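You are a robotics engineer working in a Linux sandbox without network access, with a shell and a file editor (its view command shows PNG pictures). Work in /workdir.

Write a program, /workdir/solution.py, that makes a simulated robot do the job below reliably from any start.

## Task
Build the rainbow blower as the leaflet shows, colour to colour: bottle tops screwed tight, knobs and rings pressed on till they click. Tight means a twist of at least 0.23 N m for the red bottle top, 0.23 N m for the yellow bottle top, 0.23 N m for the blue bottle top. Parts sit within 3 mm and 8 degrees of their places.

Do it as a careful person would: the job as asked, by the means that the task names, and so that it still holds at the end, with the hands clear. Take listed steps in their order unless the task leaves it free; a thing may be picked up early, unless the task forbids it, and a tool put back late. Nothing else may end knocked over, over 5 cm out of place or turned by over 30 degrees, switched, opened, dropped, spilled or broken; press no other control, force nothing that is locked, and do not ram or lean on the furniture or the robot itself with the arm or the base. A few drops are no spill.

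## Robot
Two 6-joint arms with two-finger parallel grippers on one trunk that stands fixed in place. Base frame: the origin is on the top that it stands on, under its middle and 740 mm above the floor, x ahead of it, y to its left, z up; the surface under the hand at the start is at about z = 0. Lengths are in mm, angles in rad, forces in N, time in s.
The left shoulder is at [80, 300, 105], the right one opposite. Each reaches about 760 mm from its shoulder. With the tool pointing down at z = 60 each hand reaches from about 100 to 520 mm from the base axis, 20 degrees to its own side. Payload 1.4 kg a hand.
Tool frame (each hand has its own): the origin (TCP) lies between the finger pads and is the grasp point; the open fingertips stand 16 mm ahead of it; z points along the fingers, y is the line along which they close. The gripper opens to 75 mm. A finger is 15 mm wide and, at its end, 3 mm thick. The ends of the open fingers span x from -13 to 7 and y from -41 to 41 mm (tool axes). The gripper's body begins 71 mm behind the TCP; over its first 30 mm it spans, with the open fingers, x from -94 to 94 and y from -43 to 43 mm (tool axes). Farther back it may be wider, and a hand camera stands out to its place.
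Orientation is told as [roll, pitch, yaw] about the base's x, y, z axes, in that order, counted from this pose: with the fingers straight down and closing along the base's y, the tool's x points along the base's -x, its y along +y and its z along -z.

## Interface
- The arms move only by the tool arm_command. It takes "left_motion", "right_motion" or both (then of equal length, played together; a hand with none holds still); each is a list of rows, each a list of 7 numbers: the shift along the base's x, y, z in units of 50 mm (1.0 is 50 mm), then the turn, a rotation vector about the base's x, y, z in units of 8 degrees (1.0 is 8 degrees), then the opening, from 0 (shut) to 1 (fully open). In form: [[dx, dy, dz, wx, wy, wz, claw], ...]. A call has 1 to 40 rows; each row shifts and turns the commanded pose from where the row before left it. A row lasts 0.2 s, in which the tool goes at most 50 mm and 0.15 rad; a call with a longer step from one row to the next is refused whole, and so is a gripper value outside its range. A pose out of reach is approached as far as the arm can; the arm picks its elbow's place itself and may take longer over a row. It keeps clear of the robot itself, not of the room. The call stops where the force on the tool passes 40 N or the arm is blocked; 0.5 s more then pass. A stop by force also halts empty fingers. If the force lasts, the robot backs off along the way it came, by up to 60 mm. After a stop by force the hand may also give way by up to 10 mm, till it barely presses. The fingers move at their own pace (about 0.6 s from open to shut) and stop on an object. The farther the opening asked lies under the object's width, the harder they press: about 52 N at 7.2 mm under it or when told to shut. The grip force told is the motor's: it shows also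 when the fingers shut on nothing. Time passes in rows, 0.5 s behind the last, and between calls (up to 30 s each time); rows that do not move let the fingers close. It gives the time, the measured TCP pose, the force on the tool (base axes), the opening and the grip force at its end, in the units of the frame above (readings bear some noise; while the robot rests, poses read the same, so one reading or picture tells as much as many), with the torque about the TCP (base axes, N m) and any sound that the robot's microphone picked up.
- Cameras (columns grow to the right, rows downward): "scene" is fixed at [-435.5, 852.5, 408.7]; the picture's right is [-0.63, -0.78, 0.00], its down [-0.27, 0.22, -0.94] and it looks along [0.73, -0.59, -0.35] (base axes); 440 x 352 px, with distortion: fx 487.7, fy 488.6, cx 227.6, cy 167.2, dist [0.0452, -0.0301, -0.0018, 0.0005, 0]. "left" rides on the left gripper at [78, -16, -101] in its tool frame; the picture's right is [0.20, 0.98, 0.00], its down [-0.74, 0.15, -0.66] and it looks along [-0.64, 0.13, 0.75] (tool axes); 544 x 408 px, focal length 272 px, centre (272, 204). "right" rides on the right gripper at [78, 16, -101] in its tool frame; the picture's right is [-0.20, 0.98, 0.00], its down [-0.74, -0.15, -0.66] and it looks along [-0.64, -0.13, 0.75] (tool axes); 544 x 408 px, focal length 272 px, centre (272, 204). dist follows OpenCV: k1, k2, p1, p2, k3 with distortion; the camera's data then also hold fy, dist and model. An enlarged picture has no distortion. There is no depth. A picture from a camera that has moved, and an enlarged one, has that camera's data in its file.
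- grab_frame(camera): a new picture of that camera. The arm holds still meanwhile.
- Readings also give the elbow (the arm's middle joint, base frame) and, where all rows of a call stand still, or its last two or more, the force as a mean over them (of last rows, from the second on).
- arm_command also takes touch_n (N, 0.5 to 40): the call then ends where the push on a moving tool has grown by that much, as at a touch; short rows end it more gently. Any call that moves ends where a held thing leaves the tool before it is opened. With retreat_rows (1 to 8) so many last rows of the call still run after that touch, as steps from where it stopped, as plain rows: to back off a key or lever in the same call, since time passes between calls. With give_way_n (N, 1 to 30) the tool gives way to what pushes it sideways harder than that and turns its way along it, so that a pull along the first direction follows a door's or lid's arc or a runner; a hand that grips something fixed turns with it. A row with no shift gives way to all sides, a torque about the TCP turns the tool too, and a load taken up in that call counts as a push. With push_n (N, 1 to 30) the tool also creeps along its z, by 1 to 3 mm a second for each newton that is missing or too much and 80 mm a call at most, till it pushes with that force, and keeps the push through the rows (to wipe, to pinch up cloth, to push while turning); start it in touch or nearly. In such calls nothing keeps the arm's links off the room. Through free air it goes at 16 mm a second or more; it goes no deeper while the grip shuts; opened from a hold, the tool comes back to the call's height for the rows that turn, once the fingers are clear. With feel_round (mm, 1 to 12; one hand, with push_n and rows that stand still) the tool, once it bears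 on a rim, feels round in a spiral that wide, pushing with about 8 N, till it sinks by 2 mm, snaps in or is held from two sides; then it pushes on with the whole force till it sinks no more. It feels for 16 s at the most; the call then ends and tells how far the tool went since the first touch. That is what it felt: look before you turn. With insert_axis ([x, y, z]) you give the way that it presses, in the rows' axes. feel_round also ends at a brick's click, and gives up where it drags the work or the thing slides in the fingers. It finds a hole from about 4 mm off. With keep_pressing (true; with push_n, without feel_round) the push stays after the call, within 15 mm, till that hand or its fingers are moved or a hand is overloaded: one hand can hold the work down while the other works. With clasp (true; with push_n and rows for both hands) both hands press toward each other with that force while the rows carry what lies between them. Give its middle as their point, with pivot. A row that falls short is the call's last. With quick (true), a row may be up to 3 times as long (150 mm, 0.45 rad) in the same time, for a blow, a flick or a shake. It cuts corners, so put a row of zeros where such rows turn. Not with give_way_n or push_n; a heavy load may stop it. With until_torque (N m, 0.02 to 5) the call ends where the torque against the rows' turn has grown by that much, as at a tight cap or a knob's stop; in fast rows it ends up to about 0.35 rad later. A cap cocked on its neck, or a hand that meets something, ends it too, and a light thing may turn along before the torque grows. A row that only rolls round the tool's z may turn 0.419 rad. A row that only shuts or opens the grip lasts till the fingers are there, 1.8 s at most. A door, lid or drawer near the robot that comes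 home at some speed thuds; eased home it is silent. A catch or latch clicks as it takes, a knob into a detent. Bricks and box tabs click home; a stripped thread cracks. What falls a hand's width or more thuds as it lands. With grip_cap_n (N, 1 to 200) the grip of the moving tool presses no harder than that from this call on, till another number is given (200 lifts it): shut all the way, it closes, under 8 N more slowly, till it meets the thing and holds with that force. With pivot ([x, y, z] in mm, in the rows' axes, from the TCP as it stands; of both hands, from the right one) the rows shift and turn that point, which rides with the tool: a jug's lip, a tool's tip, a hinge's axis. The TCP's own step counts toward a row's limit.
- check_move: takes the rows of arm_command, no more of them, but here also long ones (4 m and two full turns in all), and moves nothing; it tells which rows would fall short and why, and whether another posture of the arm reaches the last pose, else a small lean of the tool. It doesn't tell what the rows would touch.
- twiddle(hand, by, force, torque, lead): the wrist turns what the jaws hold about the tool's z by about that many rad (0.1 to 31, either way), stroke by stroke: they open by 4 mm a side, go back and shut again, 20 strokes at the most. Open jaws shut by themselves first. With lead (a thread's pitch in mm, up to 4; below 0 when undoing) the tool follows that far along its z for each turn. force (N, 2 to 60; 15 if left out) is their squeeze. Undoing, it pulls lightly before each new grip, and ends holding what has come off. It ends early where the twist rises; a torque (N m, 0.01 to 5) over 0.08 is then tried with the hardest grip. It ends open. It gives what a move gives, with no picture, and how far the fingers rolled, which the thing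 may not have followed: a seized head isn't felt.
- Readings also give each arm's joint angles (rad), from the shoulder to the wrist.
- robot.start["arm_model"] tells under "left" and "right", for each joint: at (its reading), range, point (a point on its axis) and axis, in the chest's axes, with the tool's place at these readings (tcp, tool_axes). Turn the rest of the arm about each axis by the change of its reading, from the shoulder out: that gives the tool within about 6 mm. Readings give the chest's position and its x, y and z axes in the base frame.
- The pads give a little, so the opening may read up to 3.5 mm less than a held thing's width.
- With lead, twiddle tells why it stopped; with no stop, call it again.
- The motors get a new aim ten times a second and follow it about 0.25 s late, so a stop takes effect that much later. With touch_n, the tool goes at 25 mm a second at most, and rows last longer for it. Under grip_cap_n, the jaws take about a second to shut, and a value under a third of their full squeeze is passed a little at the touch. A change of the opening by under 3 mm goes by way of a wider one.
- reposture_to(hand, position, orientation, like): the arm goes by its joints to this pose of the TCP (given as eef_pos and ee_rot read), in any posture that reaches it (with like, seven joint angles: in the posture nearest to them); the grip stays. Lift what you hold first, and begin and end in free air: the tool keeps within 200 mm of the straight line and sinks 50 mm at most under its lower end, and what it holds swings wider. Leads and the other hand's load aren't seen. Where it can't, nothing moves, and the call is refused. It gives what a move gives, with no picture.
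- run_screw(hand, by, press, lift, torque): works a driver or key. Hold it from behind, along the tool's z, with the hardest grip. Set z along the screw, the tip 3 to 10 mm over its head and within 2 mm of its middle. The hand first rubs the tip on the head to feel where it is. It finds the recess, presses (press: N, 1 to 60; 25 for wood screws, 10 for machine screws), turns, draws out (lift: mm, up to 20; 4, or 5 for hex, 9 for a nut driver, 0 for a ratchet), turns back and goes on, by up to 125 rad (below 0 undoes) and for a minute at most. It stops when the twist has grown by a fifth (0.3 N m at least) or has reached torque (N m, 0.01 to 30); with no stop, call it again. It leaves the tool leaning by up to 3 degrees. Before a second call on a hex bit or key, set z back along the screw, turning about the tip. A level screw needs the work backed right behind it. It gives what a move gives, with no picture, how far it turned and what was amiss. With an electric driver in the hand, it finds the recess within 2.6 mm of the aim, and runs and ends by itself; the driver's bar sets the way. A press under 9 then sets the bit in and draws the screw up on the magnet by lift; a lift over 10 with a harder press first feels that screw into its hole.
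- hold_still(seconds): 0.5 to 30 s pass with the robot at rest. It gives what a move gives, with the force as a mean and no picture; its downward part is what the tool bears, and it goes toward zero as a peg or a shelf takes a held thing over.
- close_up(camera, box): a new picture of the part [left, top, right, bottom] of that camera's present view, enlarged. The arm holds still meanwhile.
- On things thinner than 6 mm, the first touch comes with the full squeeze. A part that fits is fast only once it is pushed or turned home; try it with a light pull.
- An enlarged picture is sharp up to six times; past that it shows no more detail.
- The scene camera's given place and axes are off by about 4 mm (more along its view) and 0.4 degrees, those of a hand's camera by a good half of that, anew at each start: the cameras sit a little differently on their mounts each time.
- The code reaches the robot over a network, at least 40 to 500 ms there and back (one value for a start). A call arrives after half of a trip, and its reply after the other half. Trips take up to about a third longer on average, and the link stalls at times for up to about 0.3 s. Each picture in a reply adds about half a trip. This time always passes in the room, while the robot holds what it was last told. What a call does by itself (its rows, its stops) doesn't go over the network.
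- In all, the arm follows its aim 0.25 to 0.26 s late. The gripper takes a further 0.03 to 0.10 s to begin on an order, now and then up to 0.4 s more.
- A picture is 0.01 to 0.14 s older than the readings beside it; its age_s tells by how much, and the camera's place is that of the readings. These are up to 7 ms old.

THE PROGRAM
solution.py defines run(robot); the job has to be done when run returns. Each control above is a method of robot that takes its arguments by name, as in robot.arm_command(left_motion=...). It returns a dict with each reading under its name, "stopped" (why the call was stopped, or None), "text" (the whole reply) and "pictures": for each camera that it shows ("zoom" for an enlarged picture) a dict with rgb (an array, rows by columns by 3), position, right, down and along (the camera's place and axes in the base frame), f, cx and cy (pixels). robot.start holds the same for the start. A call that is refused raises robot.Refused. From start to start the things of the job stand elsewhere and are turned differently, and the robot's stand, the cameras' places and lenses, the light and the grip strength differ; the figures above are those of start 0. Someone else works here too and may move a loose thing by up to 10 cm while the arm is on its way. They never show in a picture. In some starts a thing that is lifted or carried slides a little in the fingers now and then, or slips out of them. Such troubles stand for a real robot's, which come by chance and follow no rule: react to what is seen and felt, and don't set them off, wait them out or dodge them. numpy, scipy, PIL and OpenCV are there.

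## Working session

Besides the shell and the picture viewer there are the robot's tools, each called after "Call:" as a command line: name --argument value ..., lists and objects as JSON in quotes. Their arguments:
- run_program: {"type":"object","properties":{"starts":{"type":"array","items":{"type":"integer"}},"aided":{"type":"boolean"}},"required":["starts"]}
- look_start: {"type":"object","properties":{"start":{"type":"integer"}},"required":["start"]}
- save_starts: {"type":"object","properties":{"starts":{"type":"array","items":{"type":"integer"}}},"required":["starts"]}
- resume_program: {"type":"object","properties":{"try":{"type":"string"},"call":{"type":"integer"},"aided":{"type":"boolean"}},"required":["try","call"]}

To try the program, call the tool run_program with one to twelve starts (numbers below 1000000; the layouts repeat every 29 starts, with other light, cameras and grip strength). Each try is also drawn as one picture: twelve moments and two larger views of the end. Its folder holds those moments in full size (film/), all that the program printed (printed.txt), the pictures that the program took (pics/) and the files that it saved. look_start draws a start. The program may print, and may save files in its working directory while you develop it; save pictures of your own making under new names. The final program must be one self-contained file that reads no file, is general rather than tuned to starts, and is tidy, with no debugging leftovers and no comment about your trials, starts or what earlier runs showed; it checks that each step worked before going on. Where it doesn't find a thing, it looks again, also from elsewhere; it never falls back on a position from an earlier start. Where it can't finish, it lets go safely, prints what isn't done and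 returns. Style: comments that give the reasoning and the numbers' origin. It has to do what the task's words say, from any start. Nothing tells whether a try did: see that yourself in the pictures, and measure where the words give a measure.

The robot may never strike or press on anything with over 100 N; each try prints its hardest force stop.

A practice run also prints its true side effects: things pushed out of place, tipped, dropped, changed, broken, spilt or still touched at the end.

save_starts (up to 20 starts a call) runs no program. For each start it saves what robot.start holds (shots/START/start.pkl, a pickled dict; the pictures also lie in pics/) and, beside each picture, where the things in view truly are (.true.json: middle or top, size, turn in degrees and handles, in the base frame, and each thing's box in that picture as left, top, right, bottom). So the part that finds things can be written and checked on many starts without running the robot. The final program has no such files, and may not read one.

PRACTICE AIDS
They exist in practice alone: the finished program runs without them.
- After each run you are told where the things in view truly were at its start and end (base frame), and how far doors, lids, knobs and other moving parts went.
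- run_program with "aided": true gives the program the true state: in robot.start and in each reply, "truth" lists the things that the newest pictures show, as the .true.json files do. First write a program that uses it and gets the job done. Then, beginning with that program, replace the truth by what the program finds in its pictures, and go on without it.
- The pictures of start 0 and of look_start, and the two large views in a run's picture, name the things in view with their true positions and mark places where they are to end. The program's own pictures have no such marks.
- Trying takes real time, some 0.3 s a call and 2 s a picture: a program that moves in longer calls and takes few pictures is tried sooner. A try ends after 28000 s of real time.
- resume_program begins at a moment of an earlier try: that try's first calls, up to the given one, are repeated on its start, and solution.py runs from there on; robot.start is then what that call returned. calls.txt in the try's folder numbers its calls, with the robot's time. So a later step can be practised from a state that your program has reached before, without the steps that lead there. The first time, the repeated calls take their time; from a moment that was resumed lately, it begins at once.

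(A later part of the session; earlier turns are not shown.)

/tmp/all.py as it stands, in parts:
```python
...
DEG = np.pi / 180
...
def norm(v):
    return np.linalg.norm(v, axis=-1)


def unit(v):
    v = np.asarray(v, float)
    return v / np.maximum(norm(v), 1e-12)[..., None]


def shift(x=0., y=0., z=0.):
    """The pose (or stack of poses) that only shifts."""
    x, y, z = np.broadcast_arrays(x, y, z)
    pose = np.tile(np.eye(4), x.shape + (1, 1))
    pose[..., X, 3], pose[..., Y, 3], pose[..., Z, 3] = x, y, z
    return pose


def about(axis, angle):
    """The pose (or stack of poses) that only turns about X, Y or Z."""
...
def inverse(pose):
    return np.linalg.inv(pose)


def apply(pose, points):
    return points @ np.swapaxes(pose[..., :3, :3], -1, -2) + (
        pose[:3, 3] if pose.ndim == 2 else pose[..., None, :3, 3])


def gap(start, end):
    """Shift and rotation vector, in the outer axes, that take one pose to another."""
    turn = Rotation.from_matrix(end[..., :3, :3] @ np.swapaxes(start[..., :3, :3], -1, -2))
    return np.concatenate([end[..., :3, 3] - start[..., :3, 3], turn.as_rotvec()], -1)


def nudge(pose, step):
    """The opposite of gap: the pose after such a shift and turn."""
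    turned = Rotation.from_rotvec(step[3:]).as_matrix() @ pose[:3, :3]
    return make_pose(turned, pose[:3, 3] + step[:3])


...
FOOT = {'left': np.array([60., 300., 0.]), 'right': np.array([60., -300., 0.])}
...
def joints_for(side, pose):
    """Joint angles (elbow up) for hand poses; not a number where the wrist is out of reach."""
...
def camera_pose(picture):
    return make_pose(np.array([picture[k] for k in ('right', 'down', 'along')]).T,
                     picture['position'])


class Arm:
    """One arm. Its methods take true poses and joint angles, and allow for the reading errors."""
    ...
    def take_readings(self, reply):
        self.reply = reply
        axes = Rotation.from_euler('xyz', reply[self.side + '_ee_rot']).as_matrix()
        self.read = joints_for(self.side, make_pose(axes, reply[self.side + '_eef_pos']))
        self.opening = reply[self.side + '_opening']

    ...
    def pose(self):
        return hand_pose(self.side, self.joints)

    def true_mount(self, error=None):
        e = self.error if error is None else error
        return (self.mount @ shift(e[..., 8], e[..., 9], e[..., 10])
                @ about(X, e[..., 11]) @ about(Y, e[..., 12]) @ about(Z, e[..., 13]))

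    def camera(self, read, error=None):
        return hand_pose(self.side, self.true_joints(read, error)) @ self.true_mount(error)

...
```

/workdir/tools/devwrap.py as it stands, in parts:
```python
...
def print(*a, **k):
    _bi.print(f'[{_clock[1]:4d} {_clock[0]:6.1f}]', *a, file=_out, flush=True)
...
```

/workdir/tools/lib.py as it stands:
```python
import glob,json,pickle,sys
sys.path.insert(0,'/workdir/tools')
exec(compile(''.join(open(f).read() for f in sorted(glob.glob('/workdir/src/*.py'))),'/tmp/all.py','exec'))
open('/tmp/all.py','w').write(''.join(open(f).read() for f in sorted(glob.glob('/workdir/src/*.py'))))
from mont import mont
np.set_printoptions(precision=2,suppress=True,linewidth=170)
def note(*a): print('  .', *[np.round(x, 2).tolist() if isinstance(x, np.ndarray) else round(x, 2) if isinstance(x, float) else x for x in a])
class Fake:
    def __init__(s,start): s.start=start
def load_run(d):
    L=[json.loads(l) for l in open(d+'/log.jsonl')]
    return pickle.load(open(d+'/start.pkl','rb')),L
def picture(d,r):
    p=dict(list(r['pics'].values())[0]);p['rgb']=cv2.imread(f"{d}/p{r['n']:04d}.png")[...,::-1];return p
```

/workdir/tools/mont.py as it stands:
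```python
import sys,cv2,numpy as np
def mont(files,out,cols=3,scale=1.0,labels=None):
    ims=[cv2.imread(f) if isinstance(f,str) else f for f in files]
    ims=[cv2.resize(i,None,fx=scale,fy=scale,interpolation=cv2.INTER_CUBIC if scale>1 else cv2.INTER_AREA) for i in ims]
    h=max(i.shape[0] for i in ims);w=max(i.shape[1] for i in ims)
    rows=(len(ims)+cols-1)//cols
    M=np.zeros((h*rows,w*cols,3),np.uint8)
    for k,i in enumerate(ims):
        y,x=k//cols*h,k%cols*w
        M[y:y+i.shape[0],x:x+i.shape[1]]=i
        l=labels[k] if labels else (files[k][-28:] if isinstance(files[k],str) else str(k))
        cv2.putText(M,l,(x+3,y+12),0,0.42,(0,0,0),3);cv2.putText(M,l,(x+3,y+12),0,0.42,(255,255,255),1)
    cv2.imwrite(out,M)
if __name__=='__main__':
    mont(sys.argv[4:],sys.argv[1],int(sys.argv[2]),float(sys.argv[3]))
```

View /workdir/view/a.png

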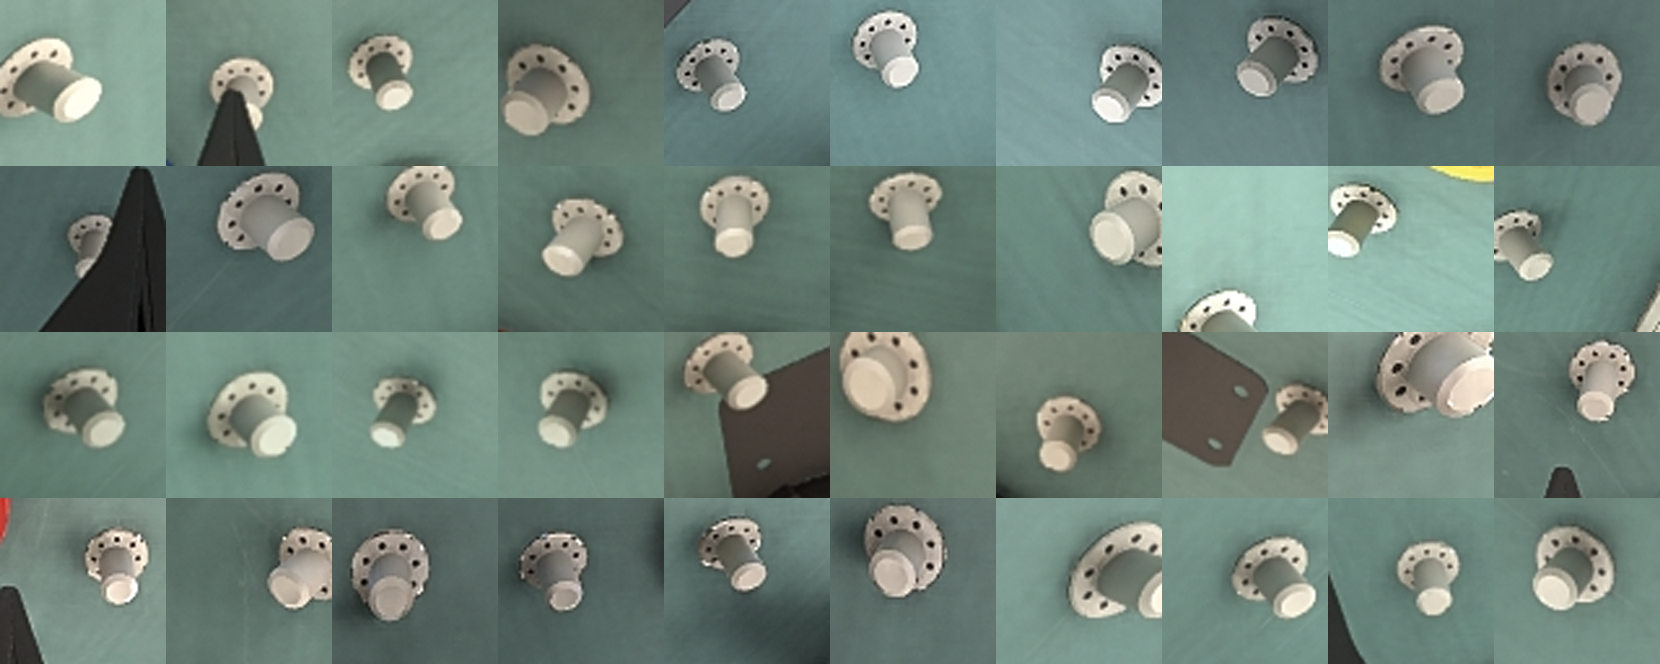

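```bash
cd /workdir; cat > src/30_things.py <<'E'
# ---------------------------------------------------------------------------------------------
# The kit (sizes measured in enlarged pictures of the parts)
# ---------------------------------------------------------------------------------------------

RED, YELLOW, BLUE, WHITE = range(4)
COLOUR_NAMES = ('red', 'yellow', 'blue', 'white')
OWN, DULL, UNSURE, NOTHING = -1, -2, -3, -4     # the thing's colour; none of these; either; air

# A shape is a stack of tubes: inner radius, outer radius, foot, top, colour. Its origin is the
# middle of its foot as it stands in the leaflet. Of a bottle top only band and collar are drawn,
# the rest is clear. The upright side of a valve mirrors the mat, so its colour is unsure.
SHAPES = {
    'knob': [(0, 11.8, 0, 15, OWN), (0, 12, 15, 18.5, OWN), (0, 11, 18.5, 20, OWN)],
    'valve': [(0, 13.5, 0, 2.3, UNSURE), (7.5, 13.5, 2.3, 2.5, OWN), (0, 7, 2.5, 25.8, UNSURE),
              (0, 7, 25.8, 26, OWN), (0, 5.2, 26, 28, OWN)],
    'bottle': [(26, 26.5, 54.5, 72, OWN), (12.3, 14.15, 12.6, 16, OWN)],
    'pad': [(0, 23, 0, 6, DULL), (0, 26, 6, 11, OWN)],
    'ring': [(27, 30.25, 0, 19, OWN), (23, 30.25, 19, 21, OWN)],
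    'socket': [(14.2, 18.28, 0, 13.5, OWN)],
    'spindle': [(13.42, 17.03, 0, 0.2, OWN), (0, 4, 0, 12, UNSURE)],
}
# Outer radius and height of the whole body, for keeping clear of it.
BULK = {'knob': (12., 20.), 'valve': (13.5, 28.), 'bottle': (26.5, 84.), 'pad': (26., 13.),
        'ring': (30.25, 21.)}
# The air box's origin is on the table under the yellow socket; x runs from red to blue.
BOX_TOP, SOCKET_PITCH, SPINDLE_ROW = 32., 95., -59.
BOX_MIDDLE, BOX_HALF = (0., -22., 16.), (135., 60., 16.)


def on_box(fitting, colour):
    """Where that colour's 'socket' or 'spindle' stands on the box."""
    return shift((colour - YELLOW) * SOCKET_PITCH, SPINDLE_ROW * (fitting == 'spindle'), BOX_TOP)


def tubes_of(kind, colour, place=(0, 0, 0)):
    x, y, z = place
    return [(x, y, inner, outer, foot + z, top + z, colour if shade == OWN else shade)
            for inner, outer, foot, top, shade in SHAPES[kind]]


class Thing:
    def __init__(self, kind, colour, pose):
        self.kind, self.colour, self.pose = kind, colour, pose
        self.mounted = None                # once built in: its pose on the box
        if kind == 'box':
            tubes = [(x, BOX_MIDDLE[Y], 0, BOX_HALF[Y], 0, BOX_TOP - 0.3, DULL) for x in (-75, 0, 75)]
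            for fitting in ('socket', 'spindle'):
                for hue in (RED, YELLOW, BLUE):
                    tubes += tubes_of(fitting, hue, on_box(fitting, hue)[:3, 3])
        else:
            tubes = tubes_of(kind, colour)
        self.tubes = np.array(tubes, float)
        self.radius = (norm(self.tubes[:, :2]) + self.tubes[:, 3]).max()
        painted = self.tubes[self.tubes[:, 6] >= 0]
        self.paint_height = painted[painted[:, 3].argmax(), 4:6].mean()

    def __str__(self):
        words = {'knob': 'knob', 'valve': 'check valve', 'bottle': 'bottle top',
                 'pad': 'terry pad', 'ring': 'clamp ring', 'box': 'air box'}
        shade = '' if self.colour in (None, WHITE) else COLOUR_NAMES[self.colour] + ' '
        return shade + words.get(self.kind, self.kind)

    def at(self, pose):
        return Thing(self.kind, self.colour, pose)

    @property
    def place(self):
        return self.pose[:3, 3]

    @property
    def paint_middle(self):
        return self.place + self.pose[:3, Z] * self.paint_height

    def meet(self, eye, rays):
        """For each ray from the eye: how far it runs to the thing (or inf), and the colour there."""
        eye, rays = (eye - self.place) @ self.pose[:3, :3], rays @ self.pose[:3, :3]
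        x, y, inner, outer, foot, top, _ = self.tubes.T[:, :, None]
        rise = np.where(abs(rays[:, Z]) < 1e-9, 1e-9, rays[:, Z])
        enter, leave = np.sort([(foot - eye[Z]) / rise, (top - eye[Z]) / rise], axis=0)
        dx, dy, flat = eye[X] - x, eye[Y] - y, rays[:, X] ** 2 + rays[:, Y] ** 2 + 1e-12
        closest = -(dx * rays[:, X] + dy * rays[:, Y]) / flat
        miss = dx ** 2 + dy ** 2 - closest ** 2 * flat
        wall, bore = (np.sqrt(np.maximum(r ** 2 - miss, 0) / flat) for r in (outer, inner))
        run = np.maximum(enter, closest - wall)
        run = np.where(abs(run - closest) < bore, closest + bore, run)
        run = np.where((wall > 0) & (run <= np.minimum(leave, closest + wall)) & (run > 0), run, np.inf)
        return run.min(0), self.tubes[run.argmin(0), 6].astype(int)


def cast(things, eye, rays):
    """For each ray: depth, colour and index of the first thing that it meets."""
    depth, colour = np.full(len(rays), np.inf), np.full(len(rays), NOTHING)
    owner = np.full(len(rays), -1)
    for index, thing in enumerate(things):
        run, shade = thing.meet(eye, rays)
        first = run < depth
        depth[first], colour[first], owner[first] = run[first], shade[first], index
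    return depth, colour, owner


E
cat > src/40_vision.py <<'E'
# ---------------------------------------------------------------------------------------------
# Seeing
# ---------------------------------------------------------------------------------------------

MAT_TINT = np.array([-0.22, 0.])      # log(red / green), log(blue / green) of the mat in white light
# A finger in the hand frame, slice by slice: z, its far edge in x, its thickness. The near edge is
# at x = -7. The rail that carries the fingers follows behind.
FINGER = [(-16., 5., 2.5), (12., 31., 7.), (54., 92., 23.5), (72., 94., 23.5)]
RAIL = np.array([(x, y, z) for x in (-8, 94) for y in (-50, 50) for z in (57, 86)], float)


def tints(rgb):
    logs = np.log(rgb + 6)            # the 6 keeps the grain of dark pixels from passing for colour
    return logs[..., 0] - logs[..., 1], logs[..., 2] - logs[..., 1]


def mat_balance(rgb):
    """Gains that undo the light's and the camera's cast, and the mat's brightness in red."""
    a, b = tints(rgb[::4, ::4].astype(np.float32))
    mat = (a < -0.09) & (abs(b) < 0.25)
    if mat.mean() < 0.03:
        return np.ones(3, np.float32), float(np.median(rgb[..., 0]))
    cast_a, cast_b = np.clip(np.array([np.median(a[mat]), np.median(b[mat])]) - MAT_TINT, -0.15, 0.15)
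    gains = np.exp(-np.float32([cast_a, 0, cast_b]))
    return gains, float(np.median(rgb[::4, ::4, 0][mat]) * gains[0])


class View:
    """A picture of a hand camera, and where that camera truly was."""

    def __init__(self, arm, picture, whole=None):
        self.arm = arm
        self.read = joints_for(arm.side, camera_pose(picture) @ inverse(arm.mount))
        # An enlarged picture may show no mat, and takes its balance from the whole one.
        self.gains, self.mat = (whole.gains, whole.mat) if whole else mat_balance(picture['rgb'])
        self.rgb = picture['rgb'].astype(np.float32) * self.gains
        self.size = np.array(self.rgb.shape[1::-1])
        self.focal, self.centre = picture['f'], np.array([picture['cx'], picture['cy']]) - 0.5
        self.sightings = []
        self.blobs = {}
        self.locate()
        self.hand = self.hand_mask(arm.opening)

    def locate(self):
        self.pose = self.arm.camera(self.read)
        self.axes, self.eye = self.pose[:3, :3], self.pose[:3, 3]
        self.hand_pose = self.pose @ inverse(self.arm.true_mount())

    def project(self, points):
        local = (points - self.eye) @ self.axes
        return local[..., :2] / np.maximum(local[..., 2:], 1) * self.focal + self.centre

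    def depth(self, points):
        return (points - self.eye) @ self.axes[:, Z]

    def rays(self, pixels):
        flat = (pixels - self.centre) / self.focal
        return np.concatenate([flat, np.ones(flat.shape[:-1] + (1,))], -1) @ self.axes.T

    def on_level(self, pixels, height):
        rays = self.rays(pixels)
        return self.eye + rays * ((height - self.eye[Z]) / np.minimum(rays[..., 2:], -0.02))

    def hand_mask(self, opening):
        """The pixels that the gripper may hide, with 2 mm to spare for the camera's mount."""
        solids = [RAIL]
        for way in (-1, 1):
            slices = [[(x, way * (opening / 2 + y), z) for x in (-7, far) for y in (0, thick)]
                      for z, far, thick in FINGER]
            solids += [np.array(low + high) for low, high in zip(slices[:-1], slices[1:])]
        mask = np.zeros(self.rgb.shape[:2], np.uint8)
        for solid in solids:
            grown = (solid[:, None] + 2 * np.vstack([np.eye(3), -np.eye(3)])).reshape(-1, 3)
            outline = np.clip(self.project(apply(self.hand_pose, grown)), -2e4, 2e4)
            cv2.fillConvexPoly(mask, cv2.convexHull(np.int32(np.round(outline))), 1)
        return mask > 0

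    def shows(self, pixels, border=0):
        """Whether pixels are inside the picture and not behind the gripper."""
        inside = ((pixels >= border) & (pixels <= self.size - 1 - border)).all(-1)
        column, row = np.moveaxis(np.int32(np.clip(np.round(pixels), 0, self.size - 1)), -1, 0)
        return inside & ~self.hand[row, column]

    def sample(self, pixels):
        pixels = pixels.astype(np.float32)
        return cv2.remap(self.rgb, pixels[..., 0], pixels[..., 1], cv2.INTER_LINEAR,
                         borderMode=cv2.BORDER_REPLICATE)

    def strength(self, rgb, colour):
        """Above 0 where pixels have that colour. The limits lie between the tints of the paints
        (red 1.2, -0.1; yellow 0.2, -1.4; blue -0.55, 0.6), the wood (0.4, -0.6) and the mat."""
        a, b = tints(rgb)
        if colour == RED:
            return a + np.minimum(b, 0) - 0.35
        if colour == YELLOW:
            return -b - 1.6 * np.maximum(a, 0) - 0.3
        if colour == BLUE:
            return b - 0.25
        neutral = 3 * np.minimum(np.minimum(a + 0.11, 0.2 - a), 0.25 - abs(b))
        return np.minimum(neutral, np.log((rgb[..., 0] + 1) / (1.05 * self.mat)))

    def patches(self, colour):
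        """The picture's connected patches of a colour, numbered from 1."""
        if colour not in self.blobs:
            mask = np.uint8((self.strength(self.rgb, colour) > 0) & ~self.hand)
            if colour == WHITE:            # bridges the holes in a valve's flange
                mask = cv2.morphologyEx(mask, cv2.MORPH_CLOSE, np.ones((3, 3), np.uint8))
            self.blobs[colour] = cv2.connectedComponents(mask)[1].astype(np.int16)
        return self.blobs[colour]

    def near(self, thing, things):
        """Those of the things that may hide this one or adjoin it in the picture."""
        def cone(item):
            to = item.place + item.pose[:3, Z] * item.tubes[:, 5].max() / 2 - self.eye
            return unit(to), np.hypot(item.radius, item.tubes[:, 5].max() / 2) / norm(to)
        way, width = cone(thing)
        return [other for other in things if other is not thing
                and norm(cone(other)[0] - way) < 1.2 * (cone(other)[1] + width)]


class Match:
    """Compares the pixels that a thing should colour in a view with those that have its colour."""

    def __init__(self, view, thing, others=()):
        self.score = self.shown = 0.
        self.numbers = []
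        corners = [(x * r, y * r, z) for r, *ends in thing.tubes[:, 3:6]
                   for x in (-1, 1) for y in (-1, 1) for z in ends]
        corners = apply(thing.pose, np.array(corners))
        if view.depth(corners).min() < 20:
            return
        spots = view.project(corners)
        low, high = spots.min(0), spots.max(0)
        low, high, step = low - 0.15 * (high - low), high + 0.15 * (high - low), (high - low).max() / 44
        step = max(1, int(step))
        pixels = np.mgrid[int(low[0]):int(high[0]) + 1:step,
                          int(low[1]):int(high[1]) + 1:step].reshape(2, -1).T
        _, colour, owner = cast([thing, *others], view.eye, view.rays(pixels))
        due = (colour == thing.colour) & (owner == 0)
        whole = (thing.meet(view.eye, view.rays(pixels))[1] == thing.colour) if others else due
        judged = view.shows(pixels) & (colour != UNSURE) & ((colour != thing.colour) | due)
        pixels, due = pixels[judged], due[judged]
        if due.sum() < 8:
            return
        numbers = view.patches(thing.colour)[pixels[:, 1], pixels[:, 0]]
        self.numbers = np.unique(numbers[due & (numbers > 0)])
        seen = np.isin(numbers, self.numbers)
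        self.score = (seen & due).sum() / (seen | due).sum()
        self.shown = due.sum() / max(1, whole.sum())
        self.due, self.seen = pixels[due], pixels[seen]


def slide_onto(view, thing, others=(), rounds=3):
    """Shifts a guess on its level till its paint is centred on the patch that it overlaps."""
    match = Match(view, thing, others)
    for _ in range(rounds):
        if not len(match.numbers):
            break
        middle = thing.paint_middle
        aim = view.project(middle) + match.seen.mean(0) - match.due.mean(0)
        thing.pose = shift(*(view.on_level(aim, middle[Z]) - middle)) @ thing.pose
        match = Match(view, thing, others)
    return match


def outline(view, thing, others):
    """Points on the thing (in its frame) where its paint ends against something else, with the
    outward direction in the picture and the paint's colour."""
    eye = (view.eye - thing.place) @ thing.pose[:3, :3]
    points, ways, colours = [], [], []
    for x, y, inner, outer, foot, top, colour in thing.tubes[thing.tubes[:, 6] >= 0]:
        before = len(points)
        per_mm = view.focal / norm(eye - [x, y, foot]) / 3            # one point in three pixels
        for radius in {inner, outer} - {0}:
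            turn = np.linspace(0, 2 * np.pi, int(np.clip(2 * np.pi * radius * per_mm, 24, 100)), False)
            for z in (foot, top) if top - foot > 0.3 else (top,):
                points += list(np.c_[x + radius * np.cos(turn), y + radius * np.sin(turn), z + 0 * turn])
                ways += list(np.c_[-np.sin(turn), np.cos(turn), 0 * turn])
        away = np.hypot(eye[X] - x, eye[Y] - y)
        if away > outer and top - foot > 3:                           # the two sides of the wall
            for way in (-1, 1):
                turn = np.arctan2(eye[Y] - y, eye[X] - x) + way * np.arccos(outer / away)
                for z in np.linspace(foot, top, int(np.clip((top - foot) * per_mm / 2, 2, 16)) + 2)[1:-1]:
                    points.append((x + outer * np.cos(turn), y + outer * np.sin(turn), z))
                    ways.append((0, 0, 1))
        colours += [int(colour)] * (len(points) - before)
    points, ways, colours = np.array(points), np.array(ways), np.array(colours)
    placed = apply(thing.pose, points)
    pixels, depth = view.project(placed), view.depth(placed)
    normals = unit(view.project(apply(thing.pose, points + 0.05 * ways)) - pixels)[:, ::-1] * [1, -1]

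    def beside(distance):
        return cast([thing, *others], view.eye, view.rays(pixels + distance * normals))

    (_, left, left_owner), (_, right, right_owner) = beside(0.6), beside(-0.6)
    flipped = (left == colours) & (left_owner == 0)
    keep = flipped != ((right == colours) & (right_owner == 0))
    normals[flipped] *= -1
    (out_depth, outside, _), (_, inside, owner) = beside(2.5), beside(-1.5)
    keep &= (inside == colours) & (owner == 0) & (outside != colours) & (outside != UNSURE)
    keep &= (out_depth > depth - 3) & (depth > 20) & view.shows(pixels, 4)
    return points[keep], normals[keep], colours[keep]


def find_edges(view, pixels, normals, colours, reach):
    """How far along each normal the paint really ends, within reach pixels, and whether it does."""
    steps = np.arange(-reach - 1.5, reach + 1.6, 0.5)
    profile = view.sample(pixels[:, None] + steps[:, None] * normals[:, None])
    paint = np.zeros(profile.shape[:2], np.float32)
    for colour in set(colours):
        paint[colours == colour] = np.clip(view.strength(profile[colours == colour], colour), -0.3, 0.3)
    drop, steps = paint[:, :-6] - paint[:, 6:], steps[3:-3]
    best = (drop * (1 - 0.5 * abs(steps) / reach)).argmax(1)
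    found, offsets = drop[np.arange(len(best)), best] > 0.15, steps[best]
    # The edge lies where a blurred pixel is half paint and half background.
    steps = np.arange(-2.5, 2.51, 0.25)
    for _ in range(3):
        profile = view.sample(pixels[:, None] + (offsets[:, None] + steps)[..., None] * normals[:, None])
        dull = np.where(colours == WHITE, 0.5, 0.85)[:, None, None]     # hue counts more than shade
        profile = profile - dull * profile.mean(-1, keepdims=True)
        outside = profile[:, -3:].mean(1, keepdims=True)
        contrast = profile[:, :3].mean(1, keepdims=True) - outside
        share = ((profile - outside) * contrast).sum(-1) / ((contrast ** 2).sum(-1) + 1e-6)
        offsets = offsets + np.clip((np.clip(share, 0, 1)[:, 2:-2].mean(1) - 0.5) * 4.25, -1.2, 1.2)
    return offsets, found


class Fit:
    """Moves a thing till its outline lies on the edges in the views.

    doubt: how far the first guess may be off, in shift and turn along the base's axes.
    reaches: how far to look for the edges in each round, in pixels of a whole picture.
    A seventh unknown is the width by which blur and glare seem to swell the paint."""

    def __init__(self, views, thing, others, doubt, reaches=(5, 3, 2)):
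        guess, swell = thing.pose, 0.
        prior = np.diag(1 / np.r_[doubt, 0.3] ** 2)
        self.support, self.count, self.certainty = 0., 0, np.zeros((6, 6))
        for reach in reaches:
            edges, expected = [], 0
            for view in views:
                points, normals, colours = outline(view, thing, view.near(thing, others))
                expected += len(points)
                if len(points):
                    zoom = np.sqrt(view.focal / 272)
                    pixels = view.project(apply(thing.pose, points))
                    offsets, found = find_edges(view, pixels, normals, colours, round(reach * zoom ** 2))
                    edges.append((view, zoom, points[found], normals[found],
                                  (pixels + offsets[:, None] * normals)[found]))
            if sum(len(edge[2]) for edge in edges) < 8:
                self.support, self.count = 0., 0
                return
            for width in np.maximum(reach / np.array([2, 3.5, 5, 6.5]), 0.45):
                matrix, vector, self.count = np.zeros((7, 7)), np.zeros(7), 0
                for view, zoom, points, normals, targets in edges:
                    placed = apply(thing.pose, points)
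                    local = (placed - view.eye) @ view.axes
                    miss = ((targets - view.project(placed)) * normals).sum(1) / zoom - swell
                    slope = np.c_[normals, -(normals * local[:, :2]).sum(1) / local[:, Z]] @ view.axes.T
                    slope *= view.focal / local[:, 2:] / zoom
                    slope = np.c_[slope, np.cross(placed - thing.place, slope), np.ones(len(miss))]
                    weight = 1 / (1 + (miss / width) ** 2) ** 2 / (1.5 * width) ** 2
                    matrix += slope.T @ (slope * weight[:, None])
                    vector += slope.T @ (weight * miss)
                    self.count += int((abs(miss) < 0.8).sum())
                step = np.linalg.solve(matrix + prior, vector + prior @ np.r_[gap(thing.pose, guess), -swell])
                thing.pose, swell = nudge(thing.pose, step[:6]), swell + step[6]
            self.support = self.count / expected
        # What the edges alone say about the pose, as the inverse of a covariance.
        self.certainty = matrix[:6, :6] - np.outer(matrix[6, :6], matrix[6, :6]) / (matrix[6, 6] + prior[6, 6])


def spot_upright(view, slack):
    """All upright parts and box fittings that the view shows, each with its Fit.

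    slack: by how much the view's height over the table may be wrong."""
    found = []
    for colour in (RED, YELLOW, BLUE, WHITE):
        patches = view.patches(colour)
        areas = np.bincount(patches.ravel())
        explained = {0}
        for number in np.argsort(-areas):
            if number in explained or areas[number] < 24:
                continue
            pixels = np.argwhere(patches == number)[:, ::-1]
            tried = []
            for kind in ['valve'] if colour == WHITE else set(SHAPES) - {'valve'}:
                level = BOX_TOP if kind in ('socket', 'spindle') else 0.
                thing = Thing(kind, colour, np.eye(4))
                place = view.on_level(pixels.mean(0), level + thing.paint_height)
                if norm(place - view.eye) > 620:
                    continue
                across = np.ptp(view.on_level(pixels, level + thing.paint_height)
                                @ unit(np.cross(place - view.eye, [0, 0, 1]) + 1e-6))
                if 0.6 < across / (2 * thing.radius) < 1.45:
                    thing.pose = shift(place[X], place[Y], level)
                    tried.append((slide_onto(view, thing, rounds=2).score, level, thing))
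            fitted = []
            for score, level, thing in sorted(tried, key=lambda entry: -entry[0])[:2]:
                if score > 0.3:
                    fit = Fit([view], thing, [], [30, 30, slack / 2, slack / 600, slack / 600, 1])
                    match = Match(view, thing)
                    if (match.score > 0.58 and match.shown > 0.6 and fit.support > 0.5
                            and abs(thing.place[Z] - level) < slack + 8):
                        fitted.append((match.score + fit.support - abs(thing.place[Z] - level) / slack / 5,
                                       thing, fit, match))
            if fitted:
                _, thing, fit, match = max(fitted, key=lambda entry: entry[0])
                explained |= set(match.numbers)
                found.append((thing, fit))
    return found


E
cat >> tools/lib.py <<'E'
KIND={'tap knob':'knob','check valve':'valve','bottle top':'bottle','terry pad':'pad','clamp ring':'ring'}
def truth_things(T):
    out=[]
    for t in T:
        n=t['name'];c=np.array(t['centre'])
        if n=='air box':
            out.append(Thing('box',None,shift(c[0],c[1],0)@about(Z,t['yaw']*DEG)@shift(-10,22,0)));continue
        for k,v in KIND.items():
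            if n.endswith(k):
                th=Thing(v,COLOUR_NAMES.index(n.split()[0]) if v!='valve' else WHITE,shift(c[0],c[1],t['foot_top_z'][0]));th.t=t;out.append(th)
    return out
def all_truth(s,L):
    T={}
    for r in [s]+L:
        for t in r.get('truth') or []: T[(t['name'],tuple(t['centre']))]=t
    return list(T.values())
def draw(view,things,k=1,others=None):
    im=cv2.resize(np.uint8(np.clip(view.rgb[...,::-1],0,255)),None,fx=k,fy=k,interpolation=cv2.INTER_CUBIC)
    cv2.drawContours(im,cv2.findContours(cv2.resize(np.uint8(view.hand),None,fx=k,fy=k),cv2.RETR_LIST,cv2.CHAIN_APPROX_SIMPLE)[0],-1,(255,0,255),1)
    for t in things:
        P=outline(view,t,view.near(t,things if others is None else others))[0]
        for u in view.project(apply(t.pose,P)): cv2.circle(im,tuple(np.int32((u+.5)*k)),0 if k<2 else 1,(0,255,0),-1)
        if len(P): cv2.putText(im,t.kind,tuple(np.int32(view.project(t.place)*k)),0,.4,(255,255,255))
    return im
def replay(d):
    s,L=load_run(d);A={k:Arm(Fake(s),k) for k in FOOT};V=[];whole={}
    for r in L:
        if 'left_eef_pos' in r:
            for a in A.values(): a.take_readings(r)
        if r['call'] in('grab_frame','close_up'):
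            side=r['args']['camera']
            v=View(A[side],picture(d,r),whole[side] if r['call']=='close_up' else None);v.n=r['n'];v.truth=r.get('truth');V.append(v)
            if r['call']=='grab_frame': whole[side]=v
    return s,L,A,V
E
cat > /tmp/t.py <<'E'
exec(open('/workdir/tools/lib.py').read())
import time
s,L,A,V=replay('/workdir/runs/011_start'+sys.argv[1])
t=time.time();ims=[]
for v in V:
    F=spot_upright(v,30);ims.append(draw(v,[f[0] for f in F]))
    print(v.n,[(t.kind[:4]+str(t.colour),round(t.place[2]),round(f.support,2),round(Match(v,t).score,2)) for t,f in F])
print(time.time()-t)
mont(ims[4:16],'/workdir/view/a.png',4,.9,labels=[str(v.n) for v in V[4:16]])
E
python3 /tmp/t.py 8 | sed 's/np.float64//g'
```

```text
2 [('bott2', -2, 0.74, (0.65))]
4 [('valv3', 4, 1.0, (0.86))]
6 [('ring0', -14, 0.63, (0.91)), ('spin0', 32, 1.0, (0.81)), ('bott2', -9, 0.73, (0.65)), ('valv3', 1, 0.85, (0.93))]
8 [('sock1', 27, 0.99, (0.84)), ('spin1', 32, 1.0, (0.67)), ('sock2', 31, 0.93, (0.86)), ('spin2', 31, 1.0, (0.78)), ('valv3', -1, 1.0, (0.94)), ('valv3', 6, 0.88, (0.96)), ('valv3', 0, 1.0, (0.86))]
10 [('ring0', -1, 0.59, (0.62)), ('knob0', -15, 0.98, (0.94)), ('sock1', 32, 0.97, (0.88)), ('spin1', 34, 1.0, (0.74)), ('knob1', -12, 0.98, (0.96)), ('sock2', 28, 1.0, (0.86))]
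12 [('pad0', 0, 0.98, (0.97)), ('sock0', 36, 1.0, (0.88)), ('spin0', 33, 1.0, (0.78)), ('sock1', 31, 1.0, (0.85)), ('pad1', -2, 0.88, (0.93)), ('spin1', 32, 1.0, (0.69)), ('knob2', -11, 1.0, (0.96)), ('pad2', 0, 0.81, (0.89)), ('spin2', 32, 0.98, (0.67)), ('valv3', 0, 0.93, (0.94))]
14 [('spin0', 33, 1.0, (0.9)), ('ring1', -2, 0.8, (0.91)), ('sock1', 30, 0.98, (0.81)), ('pad1', -2, 0.89, (0.91)), ('knob1', -20, 1.0, (0.97)), ('sock2', 25, 0.98, (0.89)), ('spin2', 31, 0.98, (0.65)), ('valv3', 2, 1.0, (0.96))]
16 [('ring0', -6, 0.71, (0.82)), ('spin0', 33, 1.0, (0.6)), ('ring1', -1, 0.86, (0.94)), ('ring2', -5, 0.69, (0.92)), ('valv3', 1, 1.0, (0.79)), ('valv3', 6, 0.95, (0.94))]
18 [('sock0', 34, 0.89, (0.87)), ('ring0', -4, 0.71, (0.61)), ('knob0', -14, 1.0, (0.85)), ('sock1', 28, 0.97, (0.91)), ('knob1', -16, 0.97, (0.98)), ('sock2', 26, 1.0, (0.91)), ('valv3', 3, 1.0, (0.91))]
20 [('sock0', 25, 0.95, (0.88)), ('spin0', 32, 1.0, (0.74)), ('ring0', -14, 1.0, (0.86)), ('ring2', -9, 0.86, (0.94)), ('valv3', -6, 0.98, (0.9))]
22 []
24 [('valv3', -2, 0.93, (0.95))]
27 [('bott0', 5, 0.54, (0.66)), ('knob0', 4, 0.65, (0.64)), ('knob2', 2, 0.74, (0.59))]
29 [('knob0', -5, 0.78, (0.96)), ('pad2', -1, 0.79, (0.97))]
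31 [('pad1', -1, 1.0, (0.95)), ('pad2', -2, 0.98, (0.96))]
33 [('knob0', -10, 1.0, (0.96)), ('sock1', 42, 0.82, (0.93)), ('knob1', -10, 0.95, (0.88)), ('sock2', 35, 1.0, (0.83)), ('spin2', 34, 1.0, (0.71)), ('knob2', -4, 0.96, (0.97))]
35 [('sock0', 38, 0.56, (0.79)), ('bott0', -3, 0.65, (0.61)), ('knob0', -12, 0.98, (0.95)), ('sock1', 37, 0.84, (0.88)), ('knob1', -13, 0.96, (0.94)), ('sock2', 32, 0.96, (0.85)), ('valv3', 7, 0.84, (0.73))]
37 [('pad0', 1, 0.74, (0.97)), ('knob0', -10, 0.98, (0.97)), ('pad0', 0, 0.89, (0.85)), ('bott1', -2, 0.51, (0.65)), ('knob1', -9, 0.95, (0.91)), ('knob1', 4, 0.72, (0.68)), ('knob2', 0, 0.88, (0.98)), ('spin2', 33, 1.0, (0.67)), ('knob2', -2, 0.76, (0.64))]
39 [('pad1', 0, 0.99, (0.96)), ('sock1', 40, 0.98, (0.87)), ('sock2', 37, 0.94, (0.87)), ('knob2', -7, 1.0, (0.97)), ('spin2', 33, 1.0, (0.67))]
41 [('knob0', -5, 0.93, (0.96)), ('pad1', -1, 1.0, (0.92)), ('knob1', -5, 1.0, (0.9)), ('pad2', -1, 1.0, (0.97)), ('knob2', -6, 0.98, (0.91))]
43 [('sock0', 37, 0.97, (0.88)), ('knob0', -8, 0.85, (0.96)), ('knob0', 3, 0.6, (0.59)), ('knob1', -7, 0.96, (0.91)), ('sock2', 34, 0.96, (0.89)), ('sock2', 31, 0.55, (0.73)), ('valv3', 2, 0.83, (0.79))]
45 [('knob0', -3, 0.97, (0.97)), ('pad1', 0, 0.77, (0.93)), ('knob1', -6, 0.98, (0.88)), ('pad2', 0, 0.95, (0.97))]
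47 []
49 []
4.375995874404907
```

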